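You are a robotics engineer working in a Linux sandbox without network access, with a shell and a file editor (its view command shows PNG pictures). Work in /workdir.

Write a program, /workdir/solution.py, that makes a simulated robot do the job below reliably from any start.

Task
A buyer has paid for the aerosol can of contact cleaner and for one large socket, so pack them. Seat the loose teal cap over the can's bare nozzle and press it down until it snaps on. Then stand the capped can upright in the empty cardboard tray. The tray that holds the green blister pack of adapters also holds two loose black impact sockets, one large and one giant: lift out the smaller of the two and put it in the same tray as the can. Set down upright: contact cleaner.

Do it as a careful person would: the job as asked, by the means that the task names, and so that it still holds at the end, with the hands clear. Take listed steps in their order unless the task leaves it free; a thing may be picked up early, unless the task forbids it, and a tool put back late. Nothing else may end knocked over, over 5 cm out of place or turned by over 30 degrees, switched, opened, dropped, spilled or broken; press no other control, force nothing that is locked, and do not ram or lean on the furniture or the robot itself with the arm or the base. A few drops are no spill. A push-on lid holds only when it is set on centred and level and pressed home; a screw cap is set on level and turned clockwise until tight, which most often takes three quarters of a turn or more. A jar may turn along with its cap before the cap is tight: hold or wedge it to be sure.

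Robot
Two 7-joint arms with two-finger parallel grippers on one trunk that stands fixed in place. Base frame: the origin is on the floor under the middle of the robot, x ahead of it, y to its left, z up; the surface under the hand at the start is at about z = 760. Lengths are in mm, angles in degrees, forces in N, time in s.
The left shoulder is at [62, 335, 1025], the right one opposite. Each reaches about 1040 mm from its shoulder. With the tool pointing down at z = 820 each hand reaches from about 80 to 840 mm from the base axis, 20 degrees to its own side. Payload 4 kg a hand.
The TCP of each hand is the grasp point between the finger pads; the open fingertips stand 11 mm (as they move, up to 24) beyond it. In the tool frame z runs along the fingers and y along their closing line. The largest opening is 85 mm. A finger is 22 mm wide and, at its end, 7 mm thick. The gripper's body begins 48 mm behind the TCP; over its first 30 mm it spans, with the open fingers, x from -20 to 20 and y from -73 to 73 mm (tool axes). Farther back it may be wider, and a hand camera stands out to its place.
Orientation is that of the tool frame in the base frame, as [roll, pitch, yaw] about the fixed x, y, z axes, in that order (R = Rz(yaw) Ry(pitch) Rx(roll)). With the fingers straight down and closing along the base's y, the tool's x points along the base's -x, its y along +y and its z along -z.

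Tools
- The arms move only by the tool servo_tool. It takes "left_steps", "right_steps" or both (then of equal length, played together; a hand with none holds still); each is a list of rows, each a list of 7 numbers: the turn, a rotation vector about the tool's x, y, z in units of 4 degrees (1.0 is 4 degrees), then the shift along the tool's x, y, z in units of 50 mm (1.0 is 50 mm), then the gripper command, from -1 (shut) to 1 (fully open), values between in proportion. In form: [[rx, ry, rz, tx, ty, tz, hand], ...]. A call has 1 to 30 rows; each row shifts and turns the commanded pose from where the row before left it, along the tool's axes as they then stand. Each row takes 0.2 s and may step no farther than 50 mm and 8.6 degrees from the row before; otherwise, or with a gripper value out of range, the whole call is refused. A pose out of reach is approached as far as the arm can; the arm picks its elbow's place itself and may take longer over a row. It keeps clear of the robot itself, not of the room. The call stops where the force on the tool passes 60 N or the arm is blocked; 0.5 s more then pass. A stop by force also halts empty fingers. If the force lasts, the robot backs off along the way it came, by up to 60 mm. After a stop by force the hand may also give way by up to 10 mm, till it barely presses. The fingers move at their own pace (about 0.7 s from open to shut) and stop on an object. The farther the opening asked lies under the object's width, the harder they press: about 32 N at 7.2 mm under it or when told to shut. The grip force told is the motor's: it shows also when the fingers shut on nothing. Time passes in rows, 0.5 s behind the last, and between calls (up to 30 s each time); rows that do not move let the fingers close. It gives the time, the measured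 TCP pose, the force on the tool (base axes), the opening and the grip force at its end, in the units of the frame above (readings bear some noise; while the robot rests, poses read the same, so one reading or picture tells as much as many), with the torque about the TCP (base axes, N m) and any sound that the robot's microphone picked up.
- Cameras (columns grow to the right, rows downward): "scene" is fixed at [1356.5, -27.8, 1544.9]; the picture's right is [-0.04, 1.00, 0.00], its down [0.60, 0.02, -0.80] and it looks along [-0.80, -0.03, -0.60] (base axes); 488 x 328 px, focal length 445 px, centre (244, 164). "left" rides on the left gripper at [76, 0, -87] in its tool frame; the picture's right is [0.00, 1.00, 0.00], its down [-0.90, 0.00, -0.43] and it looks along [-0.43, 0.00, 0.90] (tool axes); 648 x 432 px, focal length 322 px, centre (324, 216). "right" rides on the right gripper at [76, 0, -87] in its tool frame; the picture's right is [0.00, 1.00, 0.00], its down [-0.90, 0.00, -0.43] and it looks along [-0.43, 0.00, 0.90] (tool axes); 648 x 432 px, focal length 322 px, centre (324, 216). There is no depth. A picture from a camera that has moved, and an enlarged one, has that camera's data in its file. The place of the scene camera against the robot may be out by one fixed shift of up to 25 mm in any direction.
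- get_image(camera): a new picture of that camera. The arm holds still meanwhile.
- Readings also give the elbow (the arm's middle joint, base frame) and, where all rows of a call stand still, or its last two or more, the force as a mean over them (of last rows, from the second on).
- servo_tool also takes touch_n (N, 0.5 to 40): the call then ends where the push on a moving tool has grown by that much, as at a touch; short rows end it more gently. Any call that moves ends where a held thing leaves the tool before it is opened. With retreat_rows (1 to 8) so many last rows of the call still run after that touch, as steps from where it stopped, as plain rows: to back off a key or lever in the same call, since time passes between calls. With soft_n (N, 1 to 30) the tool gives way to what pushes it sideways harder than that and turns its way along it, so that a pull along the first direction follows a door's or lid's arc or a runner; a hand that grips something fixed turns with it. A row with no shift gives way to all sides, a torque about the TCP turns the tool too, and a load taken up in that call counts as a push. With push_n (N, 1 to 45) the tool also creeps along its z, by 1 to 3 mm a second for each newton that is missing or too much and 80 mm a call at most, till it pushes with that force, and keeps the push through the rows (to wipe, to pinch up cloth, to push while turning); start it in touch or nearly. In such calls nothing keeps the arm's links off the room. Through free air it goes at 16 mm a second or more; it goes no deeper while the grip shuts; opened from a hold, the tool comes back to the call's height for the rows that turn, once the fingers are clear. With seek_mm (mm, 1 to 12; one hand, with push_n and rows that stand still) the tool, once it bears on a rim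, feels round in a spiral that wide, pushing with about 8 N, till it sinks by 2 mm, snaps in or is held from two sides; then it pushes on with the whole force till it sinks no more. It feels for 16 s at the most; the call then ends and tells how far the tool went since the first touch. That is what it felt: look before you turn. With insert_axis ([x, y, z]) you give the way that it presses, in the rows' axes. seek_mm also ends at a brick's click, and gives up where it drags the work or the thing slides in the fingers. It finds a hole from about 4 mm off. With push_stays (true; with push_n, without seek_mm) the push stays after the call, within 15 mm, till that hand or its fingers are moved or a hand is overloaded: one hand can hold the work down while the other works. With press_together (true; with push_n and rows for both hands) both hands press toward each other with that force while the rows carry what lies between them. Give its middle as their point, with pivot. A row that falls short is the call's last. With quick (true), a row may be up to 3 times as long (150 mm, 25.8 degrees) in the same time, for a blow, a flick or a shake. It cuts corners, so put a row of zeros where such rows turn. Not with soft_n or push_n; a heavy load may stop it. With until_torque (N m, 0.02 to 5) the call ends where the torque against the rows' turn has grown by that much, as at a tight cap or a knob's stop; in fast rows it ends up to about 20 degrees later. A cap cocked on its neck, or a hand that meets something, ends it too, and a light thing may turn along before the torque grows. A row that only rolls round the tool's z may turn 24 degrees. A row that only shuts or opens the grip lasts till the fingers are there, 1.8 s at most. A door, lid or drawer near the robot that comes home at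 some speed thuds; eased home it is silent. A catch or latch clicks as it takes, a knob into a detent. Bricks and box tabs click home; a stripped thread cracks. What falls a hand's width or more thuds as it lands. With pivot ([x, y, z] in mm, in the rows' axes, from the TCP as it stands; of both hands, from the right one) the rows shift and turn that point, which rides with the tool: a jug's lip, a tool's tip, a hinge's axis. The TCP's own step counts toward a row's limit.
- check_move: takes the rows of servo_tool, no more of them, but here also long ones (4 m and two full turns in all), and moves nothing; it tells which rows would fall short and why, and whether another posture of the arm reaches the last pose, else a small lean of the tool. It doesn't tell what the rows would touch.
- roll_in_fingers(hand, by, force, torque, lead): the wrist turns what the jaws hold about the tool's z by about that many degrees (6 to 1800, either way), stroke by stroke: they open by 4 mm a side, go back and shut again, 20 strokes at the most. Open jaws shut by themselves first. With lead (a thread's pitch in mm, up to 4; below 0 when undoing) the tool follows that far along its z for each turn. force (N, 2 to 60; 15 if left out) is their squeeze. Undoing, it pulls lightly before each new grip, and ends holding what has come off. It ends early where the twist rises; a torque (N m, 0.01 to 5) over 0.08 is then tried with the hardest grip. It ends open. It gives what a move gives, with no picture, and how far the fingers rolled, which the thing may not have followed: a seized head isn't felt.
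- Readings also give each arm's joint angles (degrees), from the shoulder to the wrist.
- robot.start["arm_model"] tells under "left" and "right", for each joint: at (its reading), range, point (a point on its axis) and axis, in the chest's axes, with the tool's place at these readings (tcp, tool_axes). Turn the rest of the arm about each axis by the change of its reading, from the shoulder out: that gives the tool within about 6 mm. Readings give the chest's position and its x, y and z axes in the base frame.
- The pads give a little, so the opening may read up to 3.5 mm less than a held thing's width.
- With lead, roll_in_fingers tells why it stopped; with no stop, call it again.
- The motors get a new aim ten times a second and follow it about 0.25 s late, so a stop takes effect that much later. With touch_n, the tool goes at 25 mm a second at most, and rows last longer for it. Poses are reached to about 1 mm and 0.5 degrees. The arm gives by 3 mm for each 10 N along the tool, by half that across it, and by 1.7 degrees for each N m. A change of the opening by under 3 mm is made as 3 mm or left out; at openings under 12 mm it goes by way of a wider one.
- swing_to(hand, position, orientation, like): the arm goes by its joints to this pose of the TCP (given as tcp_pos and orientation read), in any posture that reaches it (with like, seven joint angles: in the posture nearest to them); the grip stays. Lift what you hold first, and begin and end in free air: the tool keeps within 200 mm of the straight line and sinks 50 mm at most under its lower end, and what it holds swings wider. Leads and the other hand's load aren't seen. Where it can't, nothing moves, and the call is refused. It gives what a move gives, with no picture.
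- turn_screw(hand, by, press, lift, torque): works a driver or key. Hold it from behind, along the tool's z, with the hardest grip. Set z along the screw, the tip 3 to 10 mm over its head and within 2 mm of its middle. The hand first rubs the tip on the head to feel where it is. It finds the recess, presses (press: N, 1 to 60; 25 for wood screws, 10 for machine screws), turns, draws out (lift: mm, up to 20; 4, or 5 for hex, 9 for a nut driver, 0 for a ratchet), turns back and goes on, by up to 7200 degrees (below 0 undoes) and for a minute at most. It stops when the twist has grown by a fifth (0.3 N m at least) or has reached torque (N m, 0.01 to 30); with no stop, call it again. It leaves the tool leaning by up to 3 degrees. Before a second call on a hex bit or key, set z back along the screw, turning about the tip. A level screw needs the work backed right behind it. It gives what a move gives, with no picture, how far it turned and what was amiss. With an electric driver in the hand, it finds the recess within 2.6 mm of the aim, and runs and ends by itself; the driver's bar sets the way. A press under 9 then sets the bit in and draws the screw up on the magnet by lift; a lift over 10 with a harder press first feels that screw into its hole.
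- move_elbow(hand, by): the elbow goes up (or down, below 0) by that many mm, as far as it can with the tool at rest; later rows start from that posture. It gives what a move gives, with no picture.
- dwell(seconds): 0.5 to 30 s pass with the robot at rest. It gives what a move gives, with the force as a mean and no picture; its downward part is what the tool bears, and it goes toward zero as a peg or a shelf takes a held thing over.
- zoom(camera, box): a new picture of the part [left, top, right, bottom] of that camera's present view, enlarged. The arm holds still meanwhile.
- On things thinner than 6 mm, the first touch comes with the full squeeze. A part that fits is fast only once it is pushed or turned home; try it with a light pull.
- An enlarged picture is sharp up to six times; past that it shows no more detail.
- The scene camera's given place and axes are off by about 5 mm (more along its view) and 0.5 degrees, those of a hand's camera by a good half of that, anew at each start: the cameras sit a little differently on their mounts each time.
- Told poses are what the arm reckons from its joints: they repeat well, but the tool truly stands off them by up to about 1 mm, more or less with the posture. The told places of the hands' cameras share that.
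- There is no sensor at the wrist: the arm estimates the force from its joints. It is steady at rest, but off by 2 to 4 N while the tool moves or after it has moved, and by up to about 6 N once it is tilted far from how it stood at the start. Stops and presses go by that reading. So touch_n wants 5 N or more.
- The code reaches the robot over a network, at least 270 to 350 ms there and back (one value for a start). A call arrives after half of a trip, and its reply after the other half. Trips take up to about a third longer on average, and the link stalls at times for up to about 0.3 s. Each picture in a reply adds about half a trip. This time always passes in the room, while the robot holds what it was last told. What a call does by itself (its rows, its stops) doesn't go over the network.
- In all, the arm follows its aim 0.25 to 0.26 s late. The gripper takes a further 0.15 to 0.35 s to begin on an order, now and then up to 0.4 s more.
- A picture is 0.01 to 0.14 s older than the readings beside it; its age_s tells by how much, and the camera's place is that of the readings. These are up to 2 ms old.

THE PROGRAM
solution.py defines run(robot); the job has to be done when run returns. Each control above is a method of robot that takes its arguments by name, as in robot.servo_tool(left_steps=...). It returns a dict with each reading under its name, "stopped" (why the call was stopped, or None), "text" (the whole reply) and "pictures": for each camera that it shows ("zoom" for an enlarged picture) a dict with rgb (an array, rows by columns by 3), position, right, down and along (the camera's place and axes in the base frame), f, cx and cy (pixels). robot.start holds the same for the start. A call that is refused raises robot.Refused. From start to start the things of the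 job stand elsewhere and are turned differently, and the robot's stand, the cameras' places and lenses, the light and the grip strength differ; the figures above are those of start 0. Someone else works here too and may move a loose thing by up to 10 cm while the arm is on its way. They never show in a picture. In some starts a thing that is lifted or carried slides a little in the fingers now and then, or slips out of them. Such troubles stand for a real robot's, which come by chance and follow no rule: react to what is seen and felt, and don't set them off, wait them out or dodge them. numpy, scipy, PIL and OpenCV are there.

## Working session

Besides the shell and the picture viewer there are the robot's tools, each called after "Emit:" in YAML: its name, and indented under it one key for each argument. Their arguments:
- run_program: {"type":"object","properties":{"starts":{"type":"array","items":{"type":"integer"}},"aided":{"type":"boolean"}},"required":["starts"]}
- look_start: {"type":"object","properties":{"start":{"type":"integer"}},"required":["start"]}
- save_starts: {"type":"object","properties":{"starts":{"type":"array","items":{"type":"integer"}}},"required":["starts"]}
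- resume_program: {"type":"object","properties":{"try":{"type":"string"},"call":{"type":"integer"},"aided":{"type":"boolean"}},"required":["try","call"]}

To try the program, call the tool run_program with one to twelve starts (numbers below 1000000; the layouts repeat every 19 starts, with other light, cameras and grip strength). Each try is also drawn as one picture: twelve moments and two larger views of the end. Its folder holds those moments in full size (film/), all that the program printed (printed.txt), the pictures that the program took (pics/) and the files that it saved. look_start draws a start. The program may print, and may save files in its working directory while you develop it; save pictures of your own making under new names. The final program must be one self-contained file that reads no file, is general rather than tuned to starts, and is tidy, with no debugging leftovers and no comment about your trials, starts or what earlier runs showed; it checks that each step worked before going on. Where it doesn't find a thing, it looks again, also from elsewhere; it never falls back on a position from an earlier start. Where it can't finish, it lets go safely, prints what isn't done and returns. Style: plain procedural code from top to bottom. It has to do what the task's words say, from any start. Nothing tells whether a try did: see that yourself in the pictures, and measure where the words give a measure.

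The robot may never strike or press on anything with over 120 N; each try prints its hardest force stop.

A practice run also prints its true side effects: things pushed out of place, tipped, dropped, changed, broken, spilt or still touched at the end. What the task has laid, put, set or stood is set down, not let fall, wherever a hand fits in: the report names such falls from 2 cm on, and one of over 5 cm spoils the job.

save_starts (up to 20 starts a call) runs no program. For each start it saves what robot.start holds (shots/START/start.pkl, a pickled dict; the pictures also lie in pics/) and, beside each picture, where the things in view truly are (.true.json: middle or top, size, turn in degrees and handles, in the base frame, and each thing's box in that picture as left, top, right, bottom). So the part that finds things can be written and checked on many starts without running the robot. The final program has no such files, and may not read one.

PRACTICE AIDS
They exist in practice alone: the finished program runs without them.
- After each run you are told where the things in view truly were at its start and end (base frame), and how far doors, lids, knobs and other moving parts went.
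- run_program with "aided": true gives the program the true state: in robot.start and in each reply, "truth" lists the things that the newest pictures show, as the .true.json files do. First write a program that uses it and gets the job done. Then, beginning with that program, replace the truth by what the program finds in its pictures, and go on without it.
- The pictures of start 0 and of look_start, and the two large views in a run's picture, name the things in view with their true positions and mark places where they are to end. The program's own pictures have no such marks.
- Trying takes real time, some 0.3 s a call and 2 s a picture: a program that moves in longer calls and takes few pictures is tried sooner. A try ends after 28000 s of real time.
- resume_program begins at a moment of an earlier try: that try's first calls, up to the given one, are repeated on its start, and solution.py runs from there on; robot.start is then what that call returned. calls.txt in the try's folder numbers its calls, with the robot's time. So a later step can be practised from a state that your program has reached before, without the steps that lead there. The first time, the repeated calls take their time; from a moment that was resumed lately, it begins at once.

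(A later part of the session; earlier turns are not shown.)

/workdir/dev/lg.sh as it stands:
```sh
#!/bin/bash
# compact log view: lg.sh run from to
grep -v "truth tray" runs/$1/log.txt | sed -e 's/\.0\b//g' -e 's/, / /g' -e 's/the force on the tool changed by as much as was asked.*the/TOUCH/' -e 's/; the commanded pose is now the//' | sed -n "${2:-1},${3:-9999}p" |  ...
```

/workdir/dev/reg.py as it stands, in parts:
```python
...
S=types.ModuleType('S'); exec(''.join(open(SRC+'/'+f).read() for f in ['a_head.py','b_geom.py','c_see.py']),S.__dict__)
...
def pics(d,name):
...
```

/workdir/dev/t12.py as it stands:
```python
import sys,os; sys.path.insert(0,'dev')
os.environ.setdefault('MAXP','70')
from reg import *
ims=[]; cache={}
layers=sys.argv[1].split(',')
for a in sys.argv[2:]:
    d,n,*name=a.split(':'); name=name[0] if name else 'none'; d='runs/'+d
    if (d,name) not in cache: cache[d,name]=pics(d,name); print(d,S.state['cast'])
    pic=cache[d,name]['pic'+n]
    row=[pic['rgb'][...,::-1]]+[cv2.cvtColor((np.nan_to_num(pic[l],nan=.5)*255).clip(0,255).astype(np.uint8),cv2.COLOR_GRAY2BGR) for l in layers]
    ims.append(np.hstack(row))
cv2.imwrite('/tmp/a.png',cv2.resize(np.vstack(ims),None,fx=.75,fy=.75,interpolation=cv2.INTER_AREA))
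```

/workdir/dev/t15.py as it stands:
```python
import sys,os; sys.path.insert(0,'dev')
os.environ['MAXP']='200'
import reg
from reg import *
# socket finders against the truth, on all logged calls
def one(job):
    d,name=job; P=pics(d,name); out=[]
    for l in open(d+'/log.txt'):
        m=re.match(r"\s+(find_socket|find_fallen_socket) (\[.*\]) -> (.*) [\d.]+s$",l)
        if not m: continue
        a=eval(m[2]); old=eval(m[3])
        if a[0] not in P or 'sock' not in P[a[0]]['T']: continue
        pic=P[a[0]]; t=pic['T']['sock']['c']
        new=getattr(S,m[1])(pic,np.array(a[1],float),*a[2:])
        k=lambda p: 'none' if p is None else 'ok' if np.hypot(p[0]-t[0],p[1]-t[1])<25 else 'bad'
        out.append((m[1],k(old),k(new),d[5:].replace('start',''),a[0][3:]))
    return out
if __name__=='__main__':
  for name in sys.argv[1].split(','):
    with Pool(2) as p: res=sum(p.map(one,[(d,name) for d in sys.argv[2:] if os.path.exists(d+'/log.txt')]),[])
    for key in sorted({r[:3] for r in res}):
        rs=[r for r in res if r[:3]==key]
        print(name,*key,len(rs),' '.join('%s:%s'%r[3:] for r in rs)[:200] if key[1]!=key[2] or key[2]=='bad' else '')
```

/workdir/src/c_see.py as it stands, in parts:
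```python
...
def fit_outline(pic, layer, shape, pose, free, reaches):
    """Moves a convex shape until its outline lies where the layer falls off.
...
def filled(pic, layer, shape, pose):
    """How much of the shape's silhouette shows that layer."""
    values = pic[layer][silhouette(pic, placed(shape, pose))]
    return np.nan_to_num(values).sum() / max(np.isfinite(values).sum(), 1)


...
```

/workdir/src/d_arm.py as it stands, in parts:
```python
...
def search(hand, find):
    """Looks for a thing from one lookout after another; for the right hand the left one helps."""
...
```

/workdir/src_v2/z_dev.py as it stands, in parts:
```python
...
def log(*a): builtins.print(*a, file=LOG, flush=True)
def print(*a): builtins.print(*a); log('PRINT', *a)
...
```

Emit:
run_program:
  starts: [45,534,537,504,508,512]
  aided: true

```text
start 45: the program ran to its end; ended at 318 s after 169 calls; force stops 0; side effects: none; picture: runs/030_start45/film.png
truly, at the start (base frame, mm): contact cleaner can middle [571.0, -400.0, 841.0], turned 74.0 degrees; sold tray top [850.0, -310.0, 764.0], turned -90.0 degrees; large impact socket middle [687.0, 275.0, 792.0], turned -52.0 degrees; lid middle [560.0, -300.0, 783.0], turned -90.0 degrees; impact socket middle [530.0, 36.0, 794.0], turned -34.0 degrees; socket middle [518.0, 111.0, 794.0], turned -21.0 degrees; impact socket middle [620.0, 55.0, 796.0], turned -4.0 degrees; socket middle [587.0, 130.0, 796.0], turned -86.0 degrees; sliding t-bar middle [654.0, 184.0, 838.0], turned 175.0 degrees; impact socket middle [647.0, 116.0, 795.0], turned -17.0 degrees; sliding head middle [667.0, 183.0, 838.0], slid to 0.0 (shut -171.0, open 197.0); heavy socket tray middle [651.0, 68.0, 790.0], turned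 -90.0 degrees; impact socket middle [713.0, 24.0, 794.0], turned -57.0 degrees; drive adapter middle [737.0, 151.0, 827.0], turned -6.0 degrees
truly, at the end (base frame, mm): contact cleaner can middle [904.0, -314.0, 844.0], turned 46.0 degrees; sold tray top [850.0, -310.0, 764.0], turned -90.0 degrees; large impact socket middle [773.0, -272.0, 792.0], turned -49.0 degrees; lid middle [904.0, -314.0, 916.0], turned -90.0 degrees; sliding t-bar middle [654.0, 184.0, 838.0], turned 175.0 degrees; sliding head middle [667.0, 183.0, 838.0], slid to 0.0 (shut -171.0, open 197.0); socket middle [587.0, 130.0, 796.0], turned -86.0 degrees; drive adapter middle [737.0, 151.0, 827.0], turned -6.0 degrees; impact socket middle [647.0, 116.0, 795.0], turned -17.0 degrees; impact socket middle [620.0, 55.0, 796.0], turned -4.0 degrees; socket middle [518.0, 111.0, 794.0], turned -21.0 degrees; impact socket middle [530.0, 36.0, 794.0], turned -34.0 degrees; impact socket middle [698.0, 136.0, 790.0], turned -59.0 degrees; sold tray middle [850.0, -310.0, 787.0], turned -90.0 degrees; heavy socket tray middle [651.0, 68.0, 790.0], turned -90.0 degrees; impact socket middle [737.0, 86.0, 794.0], turned -26.0 degrees
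truly, parts that move: sliding head slides from -171 (shut) to 197 (open) mm: 0 at the start, 0 to 0 on the way, 0 at the end
Trying again: the can slid in the fingers
Trying again: the fingers came down on something
Trying again: the socket isn't where it was seen
Done: the capped can and the large socket stand in the tray.

start 534: the program ran to its end; ended at 286 s after 169 calls; force stops 0; side effects: none; picture: runs/030_start534/film.png
truly, at the start (base frame, mm): contact cleaner can middle [499.0, -78.0, 841.0], turned 40.0 degrees; sold tray top [800.0, -260.0, 764.0], turned -90.0 degrees; large impact socket middle [637.0, 325.0, 792.0], turned -52.0 degrees; lid middle [510.0, -250.0, 783.0], turned -90.0 degrees; impact socket middle [480.0, 86.0, 794.0], turned -34.0 degrees; socket middle [468.0, 161.0, 794.0], turned -21.0 degrees; socket middle [537.0, 180.0, 796.0], turned -86.0 degrees; impact socket middle [570.0, 105.0, 796.0], turned -4.0 degrees; sliding t-bar middle [604.0, 234.0, 838.0], turned 175.0 degrees; sliding head middle [617.0, 233.0, 838.0], slid to 0.0 (shut -171.0, open 197.0); ratchet handle middle [795.0, -475.0, 777.0], turned 0.0 degrees; impact socket middle [597.0, 166.0, 795.0], turned -17.0 degrees; flat screwdriver middle [795.0, -560.0, 776.0], turned 0.0 degrees; extension bar middle [785.0, -520.0, 771.0], turned 0.0 degrees; sold tray middle [800.0, -260.0, 787.0], turned -90.0 degrees; heavy socket tray middle [601.0, 118.0, 790.0], turned -90.0 degrees
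truly, at the end (base frame, mm): contact cleaner can middle [499.0, -79.0, 841.0], turned 40.0 degrees; sold tray top [800.0, -260.0, 764.0], turned -90.0 degrees; large impact socket middle [637.0, 325.0, 792.0], turned -52.0 degrees; lid middle [499.0, -79.0, 913.0], turned -71.0 degrees; sliding head middle [617.0, 233.0, 838.0], slid to 0.0 (shut -171.0, open 197.0); sliding t-bar middle [604.0, 234.0, 838.0], turned 175.0 degrees; drive adapter middle [687.0, 201.0, 827.0], turned -6.0 degrees; impact socket middle [570.0, 105.0, 796.0], turned -4.0 degrees; impact socket middle [597.0, 166.0, 795.0], turned -17.0 degrees; impact socket middle [663.0, 74.0, 794.0], turned -57.0 degrees; socket middle [537.0, 180.0, 796.0], turned -86.0 degrees; impact socket middle [687.0, 136.0, 794.0], turned -26.0 degrees; impact socket middle [648.0, 186.0, 790.0], turned -59.0 degrees; sold tray middle [800.0, -260.0, 787.0], turned -90.0 degrees; impact socket middle [480.0, 86.0, 794.0], turned -34.0 degrees; heavy socket tray middle [601.0, 118.0, 790.0], turned -90.0 degrees
truly, parts that move: sliding head slides from -171 (shut) to 197 (open) mm: 0 at the start, 0 to 0 on the way, 0 at the end
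Trying again: the tray isn't where it was seen
Trying again: the tray isn't where it was seen
Trying again: the tray isn't where it was seen
Trying again: the tray isn't where it was seen
Trying again: the tray isn't where it was seen
Trying again: the tray isn't where it was seen
Trying again: the tray isn't where it was seen
Trying again: the tray isn't where it was seen
Trying again: the tray isn't where it was seen
Trying again: the tray isn't where it was seen
Trying again: the tray isn't where it was seen
Trying again: the tray isn't where it was seen
Trying again: the tray isn't where it was seen
Trying again: the tray isn't where it was seen
Trying again: the tray isn't where it was seen
Trying again: the tray isn't where it was seen
Trying again: the tray isn't where it was seen
Trying again: the tray isn't where it was seen
Trying again: the tray isn't where it was seen
Trying again: the tray isn't where it was seen
Trying again: the tray isn't where it was seen
Trying again: the tray isn't where it was seen
Trying again: the tray isn't where it was seen
Trying again: the tray isn't where it was seen
Trying again: the tray isn't where it was seen
Trying again: the tray isn't where it was seen
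Stopped: it didn't work in 26 tries. Not done: stand the can in the tray; put the socket in the tray; check the tray.

start 537: the program ran to its end; ended at 194 s after 114 calls; force stops 0; side effects: lubricant can tipped; lubricant can/cap is still touched; picture: runs/030_start537/film.png
truly, at the start (base frame, mm): contact cleaner can middle [569.0, -147.0, 841.0], turned -19.0 degrees; sold tray top [800.0, -310.0, 764.0], turned -90.0 degrees; large impact socket middle [637.0, 275.0, 792.0], turned -52.0 degrees; socket middle [468.0, 111.0, 794.0], turned -21.0 degrees; impact socket middle [480.0, 36.0, 794.0], turned -34.0 degrees; socket middle [537.0, 130.0, 796.0], turned -86.0 degrees; impact socket middle [570.0, 55.0, 796.0], turned -4.0 degrees; sliding t-bar middle [604.0, 184.0, 838.0], turned 175.0 degrees; sliding head middle [617.0, 183.0, 838.0], slid to 0.0 (shut -171.0, open 197.0); impact socket middle [597.0, 116.0, 795.0], turned -17.0 degrees; heavy socket tray middle [601.0, 69.0, 790.0], turned -90.0 degrees; drive adapter middle [687.0, 151.0, 827.0], turned -6.0 degrees; impact socket middle [648.0, 136.0, 790.0], turned -59.0 degrees; impact socket middle [663.0, 24.0, 794.0], turned -57.0 degrees; impact socket middle [687.0, 86.0, 794.0], turned -26.0 degrees; extension bar middle [644.0, 172.0, 774.0], turned 178.0 degrees
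truly, at the end (base frame, mm): contact cleaner can middle [846.0, -318.0, 797.0], turned -131.0 degrees; sold tray top [800.0, -310.0, 764.0], turned -90.0 degrees; large impact socket middle [637.0, 275.0, 792.0], turned -52.0 degrees; lid middle [575.0, -147.0, 854.0], turned -92.0 degrees; impact socket middle [663.0, 24.0, 794.0], turned -57.0 degrees; impact socket middle [570.0, 55.0, 796.0], turned -4.0 degrees; impact socket middle [480.0, 36.0, 794.0], turned -34.0 degrees; heavy socket tray middle [601.0, 69.0, 790.0], turned -90.0 degrees; impact socket middle [749.0, 13.0, 794.0], turned -71.0 degrees; impact socket middle [687.0, 86.0, 794.0], turned -26.0 degrees; impact socket middle [597.0, 116.0, 795.0], turned -17.0 degrees; socket middle [468.0, 111.0, 794.0], turned -21.0 degrees; sold tray middle [800.0, -310.0, 787.0], turned -90.0 degrees; socket middle [537.0, 130.0, 796.0], turned -86.0 degrees; sliding head middle [617.0, 183.0, 838.0], slid to 0.0 (shut -171.0, open 197.0); sliding t-bar middle [604.0, 184.0, 838.0], turned 175.0 degrees
truly, parts that move: sliding head slides from -171 (shut) to 197 (open) mm: 0 at the start, 0 to 0 on the way, 0 at the end
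Trying again: the can slid in the fingers
Trying again: the right arm was stopped
Trying again: nothing bears the held thing there
Trying again: nothing bears the held thing there
Trying again: nothing bears the held thing there
Trying again: nothing bears the held thing there
Trying again: nothing bears the held thing there
Trying again: nothing bears the held thing there
Trying again: nothing bears the held thing there
Trying again: nothing bears the held thing there
Trying again: nothing bears the held thing there
Trying again: nothing bears the held thing there
Trying again: nothing bears the held thing there
Trying again: nothing bears the held thing there
Trying again: nothing bears the held thing there
Trying again: nothing bears the held thing there
Trying again: nothing bears the held thing there
Trying again: nothing bears the held thing there
Trying again: nothing bears the held thing there
Trying again: nothing bears the held thing there
Trying again: nothing bears the held thing there
Trying again: nothing bears the held thing there
Trying again: nothing bears the held thing there
Trying again: nothing bears the held thing there
Trying again: nothing bears the held thing there
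Trying again: nothing bears the held thing there
The right hand couldn't be cleared.
Stopped: it didn't work in 26 tries. Not done: stand the can in the tray; put the socket in the tray; check the tray.

start 504: the program ran to its end; ended at 385 s after 228 calls; force stops 0; side effects: none; picture: runs/030_start504/film.png
truly, at the start (base frame, mm): contact cleaner can middle [701.0, -176.0, 841.0], turned -89.0 degrees; sold tray top [750.0, -360.0, 764.0], turned -90.0 degrees; large impact socket middle [587.0, 225.0, 792.0], turned -52.0 degrees; sliding t-bar middle [554.0, 134.0, 838.0], turned 175.0 degrees; sliding head middle [567.0, 133.0, 838.0], slid to 0.0 (shut -171.0, open 197.0); drive adapter middle [637.0, 101.0, 827.0], turned -6.0 degrees; impact socket middle [547.0, 66.0, 795.0], turned -17.0 degrees; socket middle [487.0, 80.0, 796.0], turned -86.0 degrees; impact socket middle [520.0, 5.0, 796.0], turned -4.0 degrees; impact socket middle [598.0, 86.0, 790.0], turned -59.0 degrees; impact socket middle [637.0, 36.0, 794.0], turned -26.0 degrees; lid middle [460.0, -350.0, 783.0], turned -90.0 degrees; socket middle [418.0, 61.0, 794.0], turned -21.0 degrees; impact socket middle [613.0, -26.0, 794.0], turned -57.0 degrees; heavy socket tray middle [551.0, 18.0, 790.0], turned -90.0 degrees; drive adapter middle [676.0, 113.0, 810.0], turned -77.0 degrees
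truly, at the end (base frame, mm): contact cleaner can middle [701.0, -176.0, 841.0], turned -89.0 degrees; sold tray top [750.0, -360.0, 764.0], turned -90.0 degrees; large impact socket middle [587.0, 225.0, 792.0], turned -52.0 degrees; lid middle [701.0, -176.0, 913.0], turned -76.0 degrees; sliding head middle [567.0, 133.0, 838.0], slid to 0.0 (shut -171.0, open 197.0); sliding t-bar middle [554.0, 134.0, 838.0], turned 175.0 degrees; drive adapter middle [637.0, 101.0, 827.0], turned -6.0 degrees; drive adapter middle [676.0, 113.0, 810.0], turned -77.0 degrees; impact socket middle [598.0, 86.0, 790.0], turned -59.0 degrees; impact socket middle [547.0, 66.0, 795.0], turned -17.0 degrees; impact socket middle [637.0, 36.0, 794.0], turned -26.0 degrees; flat screwdriver middle [867.0, 185.0, 873.0], turned 3.0 degrees; impact socket middle [679.0, 74.0, 789.0], turned -77.0 degrees; socket middle [487.0, 80.0, 796.0], turned -86.0 degrees; flat screwdriver middle [847.0, 182.0, 841.0], turned 3.0 degrees; sold tray middle [750.0, -360.0, 787.0], turned -90.0 degrees
truly, parts that move: sliding head slides from -171 (shut) to 197 (open) mm: 0 at the start, 0 to 0 on the way, 0 at the end
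Trying again: the tray isn't where it was seen
Trying again: the tray isn't where it was seen
Trying again: the tray isn't where it was seen
Trying again: the tray isn't where it was seen
Trying again: the tray isn't where it was seen
Trying again: the tray isn't where it was seen
Trying again: the tray isn't where it was seen
Trying again: the tray isn't where it was seen
Trying again: the tray isn't where it was seen
Trying again: the tray isn't where it was seen
Trying again: the tray isn't where it was seen
Trying again: the empty tray isn't to be seen
Trying again: the empty tray isn't to be seen
Trying again: the tray isn't where it was seen
Trying again: the tray isn't where it was seen
Trying again: the tray isn't where it was seen
Trying again: the tray isn't where it was seen
Trying again: the tray isn't where it was seen
Trying again: the tray isn't where it was seen
Trying again: the tray isn't where it was seen
Trying again: the tray isn't where it was seen
Trying again: the tray isn't where it was seen
Trying again: the tray isn't where it was seen
Trying again: the tray isn't where it was seen
Trying again: the tray isn't where it was seen
Trying again: the tray isn't where it was seen
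Stopped: it didn't work in 26 tries. Not done: stand the can in the tray; put the socket in the tray; check the tray.

start 508: the program ran to its end; ended at 224 s after 121 calls; force stops 0; side effects: none; picture: runs/030_start508/film.png
truly, at the start (base frame, mm): contact cleaner can middle [475.0, -216.0, 841.0], turned 101.0 degrees; sold tray top [750.0, -360.0, 764.0], turned -90.0 degrees; large impact socket middle [587.0, 225.0, 792.0], turned -52.0 degrees; sliding head middle [567.0, 133.0, 838.0], slid to 0.0 (shut -171.0, open 197.0); sliding t-bar middle [554.0, 134.0, 838.0], turned 175.0 degrees; impact socket middle [520.0, 5.0, 796.0], turned -4.0 degrees; drive adapter middle [637.0, 101.0, 827.0], turned -6.0 degrees; impact socket middle [547.0, 66.0, 795.0], turned -17.0 degrees; impact socket middle [613.0, -26.0, 794.0], turned -57.0 degrees; socket middle [487.0, 80.0, 796.0], turned -86.0 degrees; impact socket middle [637.0, 36.0, 794.0], turned -26.0 degrees; impact socket middle [598.0, 86.0, 790.0], turned -59.0 degrees; heavy socket tray middle [551.0, 19.0, 790.0], turned -90.0 degrees; impact socket middle [430.0, -14.0, 794.0], turned -34.0 degrees; socket middle [418.0, 61.0, 794.0], turned -21.0 degrees; drive adapter middle [676.0, 113.0, 810.0], turned -77.0 degrees
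truly, at the end (base frame, mm): contact cleaner can middle [806.0, -361.0, 844.0], turned 38.0 degrees; sold tray top [750.0, -360.0, 764.0], turned -90.0 degrees; large impact socket middle [669.0, -400.0, 792.0], turned -115.0 degrees; lid middle [806.0, -361.0, 916.0], turned -162.0 degrees; sliding head middle [567.0, 133.0, 838.0], slid to 0.0 (shut -171.0, open 197.0); sliding t-bar middle [554.0, 134.0, 838.0], turned 175.0 degrees; drive adapter middle [637.0, 101.0, 827.0], turned -6.0 degrees; drive adapter middle [676.0, 113.0, 810.0], turned -77.0 degrees; impact socket middle [598.0, 86.0, 790.0], turned -59.0 degrees; impact socket middle [547.0, 66.0, 795.0], turned -17.0 degrees; impact socket middle [637.0, 36.0, 794.0], turned -26.0 degrees; flat screwdriver middle [867.0, 186.0, 873.0], turned 3.0 degrees; impact socket middle [679.0, 74.0, 789.0], turned -77.0 degrees; socket middle [487.0, 80.0, 796.0], turned -86.0 degrees; flat screwdriver middle [847.0, 182.0, 841.0], turned 3.0 degrees; sold tray middle [750.0, -360.0, 787.0], turned -90.0 degrees
truly, parts that move: sliding head slides from -171 (shut) to 197 (open) mm: 0 at the start, 0 to 0 on the way, 0 at the end
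Done: the capped can and the large socket stand in the tray.

start 512: the program ran to its end; ended at 245 s after 132 calls; force stops 0; side effects: none; picture: runs/030_start512/film.png
truly, at the start (base frame, mm): contact cleaner can middle [616.0, -212.0, 841.0], turned 135.0 degrees; sold tray top [850.0, -360.0, 764.0], turned -90.0 degrees; large impact socket middle [687.0, 225.0, 792.0], turned -52.0 degrees; lid middle [560.0, -350.0, 783.0], turned -90.0 degrees; socket middle [518.0, 61.0, 794.0], turned -21.0 degrees; impact socket middle [530.0, -14.0, 794.0], turned -34.0 degrees; socket middle [587.0, 80.0, 796.0], turned -86.0 degrees; sliding t-bar middle [654.0, 134.0, 838.0], turned 175.0 degrees; sliding head middle [667.0, 133.0, 838.0], slid to 0.0 (shut -171.0, open 197.0); impact socket middle [620.0, 5.0, 796.0], turned -4.0 degrees
truly, at the end (base frame, mm): contact cleaner can middle [904.0, -365.0, 844.0], turned 90.0 degrees; sold tray top [850.0, -360.0, 764.0], turned -90.0 degrees; large impact socket middle [773.0, -322.0, 792.0], turned -138.0 degrees; lid middle [904.0, -365.0, 916.0], turned -122.0 degrees; sliding t-bar middle [654.0, 134.0, 838.0], turned 175.0 degrees; sliding head middle [667.0, 133.0, 838.0], slid to 0.0 (shut -171.0, open 197.0); drive adapter middle [737.0, 101.0, 827.0], turned -6.0 degrees; socket middle [587.0, 80.0, 796.0], turned -86.0 degrees; impact socket middle [647.0, 66.0, 795.0], turned -17.0 degrees; socket middle [518.0, 61.0, 794.0], turned -21.0 degrees; impact socket middle [620.0, 5.0, 796.0], turned -4.0 degrees; sold tray middle [850.0, -360.0, 787.0], turned -90.0 degrees; impact socket middle [698.0, 86.0, 790.0], turned -59.0 degrees; giant impact socket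 middle [611.0, 264.0, 806.0], turned -122.0 degrees; impact socket middle [530.0, -14.0, 794.0], turned -34.0 degrees; impact socket middle [737.0, 36.0, 794.0], turned -26.0 degrees
truly, parts that move: sliding head slides from -171 (shut) to 197 (open) mm: 0 at the start, 0 to 0 on the way, 0 at the end
Trying again: the socket isn't where it was seen
Done: the capped can and the large socket stand in the tray.
```

```bash
cd /workdir && python dev/t10.py | tail -1; timeout 500 python dev/t15.py none runs/029_start{534,524,45,501} runs/026_start51 runs/020_* runs/022_*
```

```text
none find_fallen_socket bad bad 6 029_534:51 029_534:58 029_534:68 029_534:80 029_534:92 022_35:72
none find_fallen_socket none bad 1 022_35:73
none find_fallen_socket none none 122 
none find_fallen_socket none ok 30 029_534:45 029_534:47 029_534:48 029_534:49 029_534:50 029_534:54 029_534:55 029_534:56 029_534:57 029_534:62 029_534:64 029_534:65 029_534:66 029_534:67 029_534:69 029_534:70 029_534:76 029_534:77 02
none find_fallen_socket ok none 1 022_37:103
none find_fallen_socket ok ok 95 
none find_socket bad bad 2 026_51:62 026_51:74
none find_socket bad none 1 029_534:61
none find_socket bad ok 4 029_45:34 029_45:36 029_45:41 029_45:43
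none find_socket none bad 1 022_36:79
none find_socket none none 254 
none find_socket ok ok 96 Traceback (most recent call last):
  File "/workdir/dev/t10.py", line 14, in <module>
    pic,D=getp(f); lid,can=D['T']['lid']['c'],D['T']['can']['c']
          ~~~~^^^
  File "/workdir/dev/off.py", line 31, in getp
    return S.add_layers(dict(d['pic']),h,np.array(r[h+'_tcp_pos']),ax,r[h+'_finger_gap']),d
           ~~~~~~~~~~~~^^^^^^^^^^^^^^^^^^^^^^^^^^^^^^^^^^^^^^^^^^^^^^^^^^^^^^^^^^^^^^^^^^
  File "<string>", line 207, in add_layers
ValueError: operands could not be broadcast together with shapes (432,648,3) (2,) 
```

```bash
cd /workdir && grep -h "find_tray" runs/030_start534/log.txt | head -4 | cut -c1-170; grep -h "find_tray" runs/030_start504/log.txt | head -4| cut -c1-170;  grep -h "find_tray" runs/030_start{45,508,512}/log.txt | grep "range"| cut -c1-170; python dev/t12.py card 030_start534:12 030_start504:11 030_start504:12; grep -n "PRINT" runs/030_start537/log.txt | head -3
```

```text
   find_tray ['pic10', [750, -300], 300, range(-90, 90, 15), 0.9] -> None 0.7s
   find_tray ['pic11', [750, -300], 300, range(-90, 90, 15), 0.9] -> [762.0, -300.2, 787.0, -89.5, 0.0] 0.7s
   find_tray ['pic12', [762.0, -300.2, 787.0, -89.5, 0.0], 132, range(-90, 90, 15), 0.7, 0.7] -> None 0.5s
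   find_tray ['pic13', [750, -300], 300, range(-90, 90, 15), 0.9] -> None 1.0s
   find_tray ['pic10', [750, -300], 300, range(-90, 90, 15), 0.9] -> None 0.9s
   find_tray ['pic11', [750, -300], 300, range(-90, 90, 15), 0.9] -> None 1.0s
   find_tray ['pic12', [750, -300], 300, range(-90, 90, 15), 0.9] -> [756.4, -359.9, 787.0, -1.0, 0.0] 1.1s
   find_tray ['pic13', [756.4, -359.9, 787.0, -1.0, 0.0], 132, range(-90, 90, 15), 0.7, 0.7] -> None 0.6s
   find_tray ['pic10', [750, -300], 300, range(-90, 90, 15), 0.9] -> None 0.6s
   find_tray ['pic11', [750, -300], 300, range(-90, 90, 15), 0.9] -> [849.3, -304.6, 787.0, -0.1, 0.0] 0.9s
   find_tray ['pic12', [849.3, -304.6, 787.0, -0.1, 0.0], 132, range(-90, 90, 15), 0.7, 0.7] -> [851.7, -311.5, 787.0, 0.8, 0.0] 0.5s
   find_tray ['pic19', [851.7, -311.5, 787.0, 0.8, 0.0], 132, range(-90, 90, 15), 0.7, 0.7] -> [848.5, -313.0, 787.0, -0.6, 0.0] 0.6s
   find_tray ['pic37', [848.5, -313.0, 787.0, -0.6, 0.0], 132, range(-90, 90, 15), 0.7, 0.7] -> [851.6, -311.6, 787.0, 0.6, 0.0] 0.5s
   find_tray ['pic58', [851.6, -311.6, 787.0, 0.6, 0.0], 132, range(-90, 90, 15), 0.7, 0.7] -> [852.1, -311.5, 787.0, 0.8, 0.0] 0.5s
   find_tray ['pic10', [750, -300], 300, range(-90, 90, 15), 0.9] -> [748.5, -361.6, 787.0, -0.6, 0.0] 0.8s
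   find_tray ['pic11', [748.5, -361.6, 787.0, -0.6, 0.0], 132, range(-90, 90, 15), 0.7, 0.7] -> [750.6, -360.6, 787.0, 0.0, 0.0] 0.7s
   find_tray ['pic29', [750.6, -360.6, 787.0, 0.0, 0.0], 132, range(-90, 90, 15), 0.7, 0.7] -> [749.2, -361.1, 787.0, -0.2, 0.0] 0.4s
   find_tray ['pic43', [749.2, -361.1, 787.0, -0.2, 0.0], 132, range(-90, 90, 15), 0.7, 0.7] -> [748.9, -361.4, 787.0, -0.2, 0.0] 0.3s
   find_tray ['pic10', [750, -300], 300, range(-90, 90, 15), 0.9] -> None 0.6s
   find_tray ['pic11', [750, -300], 300, range(-90, 90, 15), 0.9] -> [855.9, -358.4, 787.0, -0.3, 0.0] 0.6s
   find_tray ['pic12', [855.9, -358.4, 787.0, -0.3, 0.0], 132, range(-90, 90, 15), 0.7, 0.7] -> [850.0, -362.6, 787.0, -0.5, 0.0] 0.4s
   find_tray ['pic30', [850.0, -362.6, 787.0, -0.5, 0.0], 132, range(-90, 90, 15), 0.7, 0.7] -> [849.7, -362.2, 787.0, -0.1, 0.0] 0.6s
   find_tray ['pic48', [849.7, -362.2, 787.0, -0.1, 0.0], 132, range(-90, 90, 15), 0.7, 0.7] -> [849.3, -362.6, 787.0, -0.3, 0.0] 0.7s
runs/030_start534 {'left': array([1.026964 , 1.0025294, 0.9705748], dtype=float32), 'right': array([1.0335219, 1.0049219, 0.9614805], dtype=float32)}
runs/030_start504 {'left': array([1.0579472 , 0.99708974, 0.9450477 ], dtype=float32), 'right': array([1.0370743, 0.9957187, 0.9674706], dtype=float32)}
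73:PRINT Trying again: the can slid in the fingers
128:PRINT Trying again: the right arm was stopped
137:PRINT Trying again: nothing bears the held thing there
```

View /tmp/a.png

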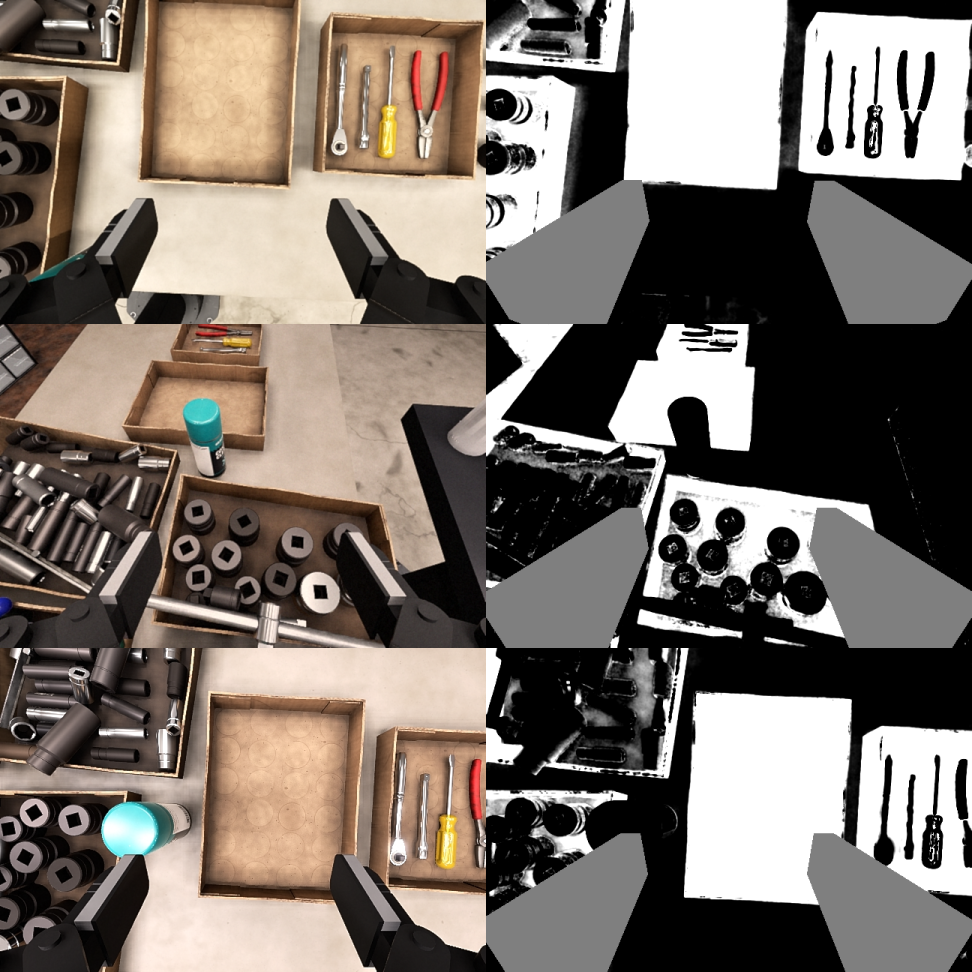

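```bash
cd /workdir && cat > dev/t19.py <<'E'
import sys,os; sys.path.insert(0,'dev')
from reg import *
for d in sorted(glob.glob('runs/030_*')):
    P=pics(d,'none'); out=[]
    for n in sorted({re.search(r'pic\d+',l)[0] for l in open(d+'/log.txt') if 'find_tray' in l and 'range' in l},key=lambda s:int(s[3:]))[:6]:
        if n not in P or not glob.glob(d+'/p%03d_right.pkl'%int(n[3:])): continue
        pic=P[n]; t=np.r_[pic['T']['tray']['c'][:2],787,0,0]
        p,s=S.fit_outline(pic,'card',S.TRAY_SHAPE,t,[0,1,3],(15,8,6))
        out.append('%s f%d off%d s%.2f b%.2f'%(n[3:],pic['f'],t[0]-pic['position'][0]+32,s,S.filled(pic,'card',S.TRAY_SHAPE,p)))
    print(d[5:],' | '.join(out))
E
python dev/t19.py; dev/lg.sh 030_start537 56 140 | sed -e 's/J \[[^]]*\]//' -e 's/\[.pic\([0-9]*\).*\] ->/\1 ->/' | cut -c1-125
```

```text
030_start45 10 f322 off348 s0.42 b0.99 | 12 f322 off109 s0.82 b1.00 | 19 f322 off106 s0.78 b1.00 | 37 f322 off110 s0.80 b0.87 | 58 f322 off106 s0.75 b0.84
030_start504 10 f322 off248 s0.40 b1.00 | 12 f322 off47 s0.50 b1.00 | 13 f322 off103 s0.62 b1.00 | 14 f322 off248 s0.40 b1.00
030_start508 10 f322 off250 s0.59 b1.00 | 11 f322 off111 s0.94 b1.00 | 29 f322 off109 s0.89 b0.87 | 43 f322 off113 s0.82 b0.84
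030_start512 10 f322 off347 s0.43 b1.00 | 12 f322 off99 s0.91 b1.00 | 30 f322 off106 s0.95 b0.87 | 48 f322 off107 s0.93 b0.85
030_start534 10 f322 off300 s0.38 b0.99 | 12 f322 off150 s0.54 b0.99 | 13 f322 off299 s0.42 b0.99 | 15 f322 off102 s0.64 b1.00
030_start537 10 f322 off300 s0.50 b0.97 | 11 f322 off109 s0.98 b0.99 | 18 f322 off108 s1.00 b0.99
   find_close_cap 15 -> [573.6 -144 913.3 55.5 -1] 0.1s
    t89.8 r [569.4 -149.5 919.2] [55.5 69.8] F [-1 1.6 -3.4] gap 65.6 23.7  el 1332  
        truth can [ 571. -149.  860.] tilt 0 yaw -23
        truth lid [ 571. -149.  938.] tilt 0 yaw -78
   find_close_cap 17 -> [573.2 -145.9 936.8 55.5 -0.6] 0.1s
    t91.6 r [568.7 -147.6 919.4] [55.5 69.8] F [-0.5 0.9 -3.9] gap 65.6 24  el 1332  
        truth can [ 570. -147.  860.] tilt 0 yaw -23
        truth lid [ 570. -147.  938.] tilt 0 yaw -78
    t94.3 r [570 -148 899.9] [55.5 70] F [-0.4 0.5 -1.3] gap 65.6 24.5  el 1315  TOUCH  
        truth can [ 572. -147.  841.] tilt 0 yaw -23
        truth lid [ 571. -147.  919.] tilt 0 yaw -78
    t95.8 r [569 -148.2 899.8] [55.5 70.4] F [-0.3 0.3 -0.5] gap 65.6 24.1  el 1314  TOUCH  
        truth lid [ 570. -148.  919.] tilt 1 yaw -78
    t97.3 r [569.1 -148.3 899.7] [55.6 70.5] F [-0.9 2.2 0.1] gap 65.6 23.8  el 1312  TOUCH  
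    t98.7 r [569.1 -148.3 899.8] [55.6 70] F [0.3 2.2 -0.5] gap 84.8 0  el 1314  
        truth lid [ 571. -147.  914.] tilt 0 yaw -77
PRINT Trying again: the can slid in the fingers
    t101 r [531.6 -202.3 923.3] [55.5 70] F [0.5 2.4 -0.1] gap 84.8 0.1  el 1339  
    t103.2 r [531.8 -202.5 985.2] [55.6 70] F [-1.2 1.9 -0.2] gap 84.8 0.1  el 1385  
    t104.4 r [531.1 -202.3 1060.2] [55.6 69.9] F [-0.3 1.3 -0.1] gap 84.8 0.1  el 1421  
    t111.9 r [691.6 -313.4 1099.7] [1.9 25.2] F [1 1.2 -1.7] gap 84.8 0  el 1400  
    t113 r [691.2 -312 1099.6] [2.3 24.7] F [-1.3 0.8 -0.3] gap 84.8 0.1  el 1398  
   find_tray 18 -> [801.2 -309.4 787 -0 0] 0.4s
    t116.1 r [499.9 -279.8 1099.6] [6.8 25] F [1.2 1.5 0.6] gap 84.8 0.1  el 1446  
   find_cap 19 -> [571.3 -146.4 913 0 0] 0.0s
    t118.6 r [541.1 -156.9 1044] [20.2 25.1] F [0.4 0.6 0.1] gap 84.8 0  el 1436  
   find_cap 20 -> [571.9 -146.7 913 0 0] 0.0s
   side_yaw [[571.9 -146.7 913 0 0]] -> 55.3 0.0s
    t120.3 r [541.1 -157.4 1059.5] [20.5 25.1] F [-1.3 0.5 -2.3] gap 84.8 0  el 1437  
    t127.7 r [527.3 -210.6 1059.8] [55.2 69.9] F [0.3 0.9 0.8] gap 84.8 0.1  el 1420  
    t129.6 r [527.1 -210.7 877] [55.2 70.1] F [-0.7 0.6 1.7] gap 84.8 0  el 1294  
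   find_close_cap 21 -> [574.2 -141.6 913 55.3 0.4] 0.1s
    t132.8 r [570.4 -149.2 849.9] [55.2 69.9] F [-1.3 1.4 -0.7] gap 84.8 0  el 1265  
    t134.5 r [570.9 -150.5 850.2] [55.2 70] F [-1.1 1.3 -0.6] gap 65.1 23.9  el 1265  
        truth can [ 573. -148.  841.] tilt 0 yaw -25
        truth lid [ 574. -148.  914.] tilt 0 yaw -79
   find_close_cap 22 -> [576 -145.2 913.6 55.2 -0.7] 0.1s
    t137.6 r [570.9 -149.4 919.5] [55.2 69.9] F [-1.5 1.2 -3.4] gap 65.1 23.8  el 1328  
        truth can [ 573. -147.  910.] tilt 0 yaw -25
        truth lid [ 574. -147.  983.] tilt 0 yaw -79
   find_close_cap 24 -> [576.5 -144.3 982.8 55.2 -0.1] 0.1s
   side_yaw [[854.7 -313.1 724.4]] -> 1.6 0.0s
    t140.3 r [609.4 -171.1 919.7] [48 69.9] F [-1.7 2.3 -2.7] gap 65.1 23.4  el 1327  
        truth can [ 612. -169.  910.] tilt 0 yaw -32
        truth lid [ 613. -169.  984.] tilt 0 yaw -86
   find_close_cap 26 -> [615 -167 982.7 48 3.5] 0.1s
   side_yaw [[854.7 -312 724.6]] -> 1.7 0.0s
    t142.9 r [649 -194.3 918.9] [40.7 70.2] F [-1.7 2.2 -2.2] gap 65.1 23.7  el 1323  
        truth can [ 652. -192.  910.] tilt 0 yaw -39
        truth lid [ 653. -193.  983.] tilt 0 yaw -94
   find_close_cap 28 -> [654.9 -191.3 982.2 40.7 3.5] 0.1s
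   side_yaw [[854.4 -311 724.4]] -> 1.7 0.0s
    t145.5 r [687.5 -215.9 919.8] [33.2 69.8] F [-1.7 1.1 -4] gap 65.1 23.7  el 1322  
        truth can [ 691. -215.  910.] tilt 0 yaw -46
        truth lid [ 691. -214.  984.] tilt 0 yaw -101
   find_close_cap 30 -> [694.3 -212.5 983.5 33.2 -0.2] 0.1s
   side_yaw [[853.5 -311.4 723.9]] -> 1.7 0.0s
    t148.1 r [726.5 -238.5 918] [25.9 70.1] F [-0.2 1.2 -2] gap 65.1 23.8  el 1317  
        truth can [ 730. -238.  909.] tilt 0 yaw -54
        truth lid [ 730. -238.  982.] tilt 0 yaw -108
   find_close_cap 32 -> [733.3 -236.2 982 25.9 -0.8] 0.1s
   side_yaw [[853.5 -310.2 723.6]] -> 1.8 0.0s
    t151.5 r [857.4 -309 893.2] [1.5 70.9] F [2.4 3.4 10.8] gap 64.8 24.2  el 1264  
        truth can [ 831. -291.  843.] tilt 46 yaw -95
        truth lid [ 861. -310.  911.] tilt 8 yaw -146
    t152.5 r [858.3 -312.5 891.5] [1.3 71.2] F [5.6 1.7 19.1] gap 64.5 23.9  el 1261  
        truth can [ 831. -294.  842.] tilt 47 yaw -96
        truth lid [ 862. -313.  910.] tilt 9 yaw -146
    t154.1 r [858 -311.6 890.2] [1.6 71] F [-0.1 3 -0.5] gap 64.5 24  el 1262  the arm was blocked (hand on something outside
        truth can [ 829. -293.  842.] tilt 48 yaw -97
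        truth lid [ 863. -312.  909.] tilt 12 yaw -145
PRINT Trying again: the right arm was stopped
    t156.8 r [858.5 -312.9 983.4] [1.5 71] F [-0.5 1.9 -1] gap 58.9 21.4  el 1320  
        truth can [ 846. -318.  797.] tilt 90 yaw -131
        truth lid [ 865. -313. 1001.] tilt 13 yaw -145
    t157.9 r [857.9 -311.4 984.8] [1.5 71] F [-1.2 1 0.3] gap 58.9 21.2  el 1322  
    t160.5 r [569.8 -152 985.2] [55.1 70.3] F [0.2 0.9 -0.4] gap 58.9 21.1  el 1366  
        truth lid [ 574. -147. 1003.] tilt 14 yaw -92
    t168.2 r [570.4 -151.1 836] [55.1 70.3] F [-0.6 0.6 -0.7] gap 58.9 21  el 1238  
        truth lid [ 575. -147.  853.] tilt 14 yaw -92
PRINT Trying again: nothing bears the held thing there
    t169.2 r [570.4 -151.1 835.9] [55.1 70.3] F [-0.6 0.6 -0.6] gap 58.9 21.1  el 1238  
PRINT Trying again: nothing bears the held thing there
    t170.3 r [570.4 -151.1 835.9] [55.1 70.3] F [-0.5 0.6 -0.6] gap 58.9 21.5  el 1238  
PRINT Trying again: nothing bears the held thing there
```

```bash
cd /workdir && cat > dev/t20.py <<'E'
import sys,re,glob,numpy as np
# can lifts: slide and cap gap after each call while the can is gripped
for d in sorted(glob.glob('runs/01[3-9]_*')+glob.glob('runs/02[169]_*')+glob.glob('runs/03*_*')):
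    try: L=open(d+'/log.txt').read().split('\n')
    except: continue
    T={}; cur=None; lifts=[]; last=None
    def flush():
        global cur
        if last is None: return
        t,p,tilt,gap=last
        if tilt>38 and 58<gap<68 and 'can' in T and 'lid' in T:
            if cur is None: cur=[]; lifts.append(cur); cur.append((t,p,T['can'][2]-p[2],0,0))
            else: cur.append((t,p,T['can'][2]-p[2],np.linalg.norm(T['lid']-T['can'])-72,cur[-1][4]+np.linalg.norm(p-cur[-1][1])))
        else: cur=None
    for l in L:
        m=re.match(r'\s+truth (\w+) \[(.*?)\]',l)
        if m: T[m[1]]=np.array(m[2].split(),float)
        m=re.match(r'\s+t([\d.]+) r (\[.*?\]) (\[.*?\]) F .*? gap ([\d.]+)',l)
        if m: flush(); last=(float(m[1]),np.array(eval(m[2])),eval(m[3])[1],float(m[4]))
    for k,c in enumerate(lifts):
        s=[c[0][2]-x[2] for x in c]
        if len(c)>1 and max(s)>8:
            j=next(i for i,v in enumerate(s) if v>8)
            print(d[5:],'lift',k,'call',j,'of',len(c)-1,'t %.1f-%.1f path %d-%d'%(c[j-1][0]-c[0][0],c[j][0]-c[0][0],c[j-1][4],c[j][4]),'slide',[int(v) for v in s[j:j+3]],'capgap',[int(round(x[3])) for x in c[j:j+3]])
E
python dev/t20.py; grep -n "" runs/030_start537/calls.txt | sed -n 40,50p | cut -c1-120
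```

```text
015_start4 lift 0 call 2 of 4 t 2.5-4.9 path 69-185 slide [70, 70, 69] capgap [0, 0, 0]
019_start22 lift 2 call 2 of 4 t 2.9-5.2 path 68-144 slide [69, 69, 69] capgap [1, 1, 1]
019_start28 lift 0 call 1 of 3 t 0.0-2.5 path 0-68 slide [57, 57, 57] capgap [1, 0, 0]
021_start19 lift 0 call 7 of 9 t 13.8-16.7 path 351-498 slide [8, 8, 9] capgap [0, 0, 1]
026_start45 lift 0 call 1 of 4 t 0.0-3.0 path 0-69 slide [39, 39, 39] capgap [0, 0, 0]
026_start52 lift 0 call 1 of 4 t 0.0-2.7 path 0-68 slide [62, 62, 62] capgap [0, 0, 0]
029_start501 lift 0 call 1 of 4 t 0.0-2.8 path 0-69 slide [40, 39, 39] capgap [0, 0, 0]
030_start45 lift 0 call 1 of 3 t 0.0-3.1 path 0-69 slide [44, 44, 44] capgap [0, 0, 0]
030_start45 lift 1 call 6 of 7 t 13.6-17.5 path 273-418 slide [11, 11] capgap [1, 0]
030_start537 lift 0 call 1 of 5 t 0.0-3.0 path 0-68 slide [49, 49, 48] capgap [6, 6, 6]
030_start537 lift 1 call 6 of 35 t 13.6-17.0 path 248-399 slide [41, 40, 39] capgap [5, 5, 5]
40:40 82.2 s get_image
41:41 84.9 s servo_tool
42:42 86.8 s servo_tool
43:43 87.1 s get_image
44:44 87.8 s get_image
45:45 89.8 s servo_tool
46:46 90.2 s get_image
47:47 91.6 s servo_tool
48:48 94.3 s servo_tool
49:49 95.8 s servo_tool
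50:50 97.3 s servo_tool
```

```bash
cd /workdir && dev/lg.sh 030_start537 28 56 | sed -e 's/J \[[^]]*\]//' -e 's/\[.pic\([0-9]*\).*\] ->/\1 ->/' | cut -c1-125; sed -n 50,54p runs/030_start537/calls.txt; cat dev/e5.py
```

```text
        truth lid [ 508. -174.  988.] tilt 1 yaw -75
   find_close_cap 8 -> [508.2 -174.6 985.7 20.1 4.6] 0.1s
   find_valve 8 -> [569.1 -146.9 760] 0.1s
    t43.1 r [571 -145 966.8] [20.2 -0] F [-0.5 0.6 0.1] gap 61.6 11.7  el 1365  
        truth lid [ 570. -146.  959.] tilt 0 yaw -75
   find_bare_can 9 -> None 0.0s
    t48.5 r [572.2 -145.4 920.6] [19.7 -0] F [0.5 -1 0.6] gap 65.6 24.2  el 1355 : TOUCH 
        truth lid [ 571. -147.  914.] tilt 0 yaw -75
    t49.6 r [572.1 -145.4 920.7] [19.7 -0] F [0.7 -1 0.3] gap 65.6 24.3  el 1355  
    t53.1 r [573.2 -145.1 905.6] [20.1 0.4] F [-1.9 -1.6 15.3] gap 65.6 23.5  el 1352  snap
    t55.4 r [572.8 -145.1 905.7] [20.1 0.4] F [-0.4 0.1 0.4] gap 85.3 0  el 1352  pop
    t57.9 r [571.4 -145.7 966.5] [20.1 -0.1] F [-0.1 -0.8 -1.4] gap 85.3 0  el 1366  
    t59 r [571.1 -146 984.5] [20.1 -0.2] F [0.5 1 -0.5] gap 85.3 0  el 1369  
    t61.6 r [499.5 -278.8 1098.8] [6.9 25.3] F [0.3 0.5 0] gap 85.3 0.2  el 1445  
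   find_tray 10 -> [799.3 -307.1 787 0.3 0] 1.1s
    t65.2 r [690 -311.3 1099.2] [2.1 24.7] F [-0.6 2 1.1] gap 85.3 0  el 1401  
   find_tray 11 -> [801.3 -309.1 787 -0.2 0] 0.6s
    t69.1 r [500.1 -281.5 1100.6] [7.3 25.2] F [0.5 1.1 -0.7] gap 85.3 0  el 1445  
   find_cap 12 -> [570.5 -146.5 913 0 0] 0.0s
    t71.4 r [540.7 -157.1 1042.2] [20 25] F [-1.3 0.8 0.2] gap 85.3 0.1  el 1436  
   find_cap 13 -> [571 -146.1 913 0 0] 0.0s
   side_yaw [[571 -146.1 913 0 0]] -> 55.4 0.0s
    t73.1 r [540.5 -157.5 1059.8] [20 24.8] F [0.3 1.5 -0.3] gap 85.3 0.1  el 1437  
    t79.8 r [527.6 -210.5 1060.2] [55.4 69.8] F [0.1 2.1 -1.1] gap 85.3 0  el 1420  
    t81.9 r [526.1 -210.3 876.9] [55.5 69.9] F [-1.5 0.5 0.5] gap 85.3 0.1  el 1296  
   find_close_cap 14 -> [573.3 -141.5 913 55.4 -1.4] 0.1s
    t84.9 r [568.8 -148.6 850.8] [55.5 69.9] F [-1.4 1.3 0.5] gap 85.3 0  el 1270  
    t86.8 r [568.7 -148.5 851] [55.5 69.9] F [-0.9 0.7 0.6] gap 65.6 23.6  el 1270  
   find_close_cap 15 -> [573.6 -144 913.3 55.5 -1] 0.1s
50 97.3 s servo_tool
51 98.7 s servo_tool
52 101.0 s servo_tool
53 103.2 s servo_tool
54 104.4 s servo_tool
def run(robot):
    begin(robot); _truth(robot.start)
    for h in SHOULDER: withdraw(h)
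    travel("right", at_height(LOOKOUTS["right"][0], LOOKOUT_HEIGHT), 0, LOOK_TILT); travel("left", *WATCH_POSE); take('left'); take('right')
    state['tray']=find_tray(take('left'),(750,-300),300,range(-90,90,15),0.6)
    state['can'],_=overhead('right',cap_on_can,at_height(place_for_can(state['tray']),917))
    state['nearest x']=state['tray'][0]-290; state['spot']=state['tray'][:3]+[-200,185,-27]; state['lifted out']=True; state['handled']|={'socket'}
    persist(pack_the_socket); print('done')
```

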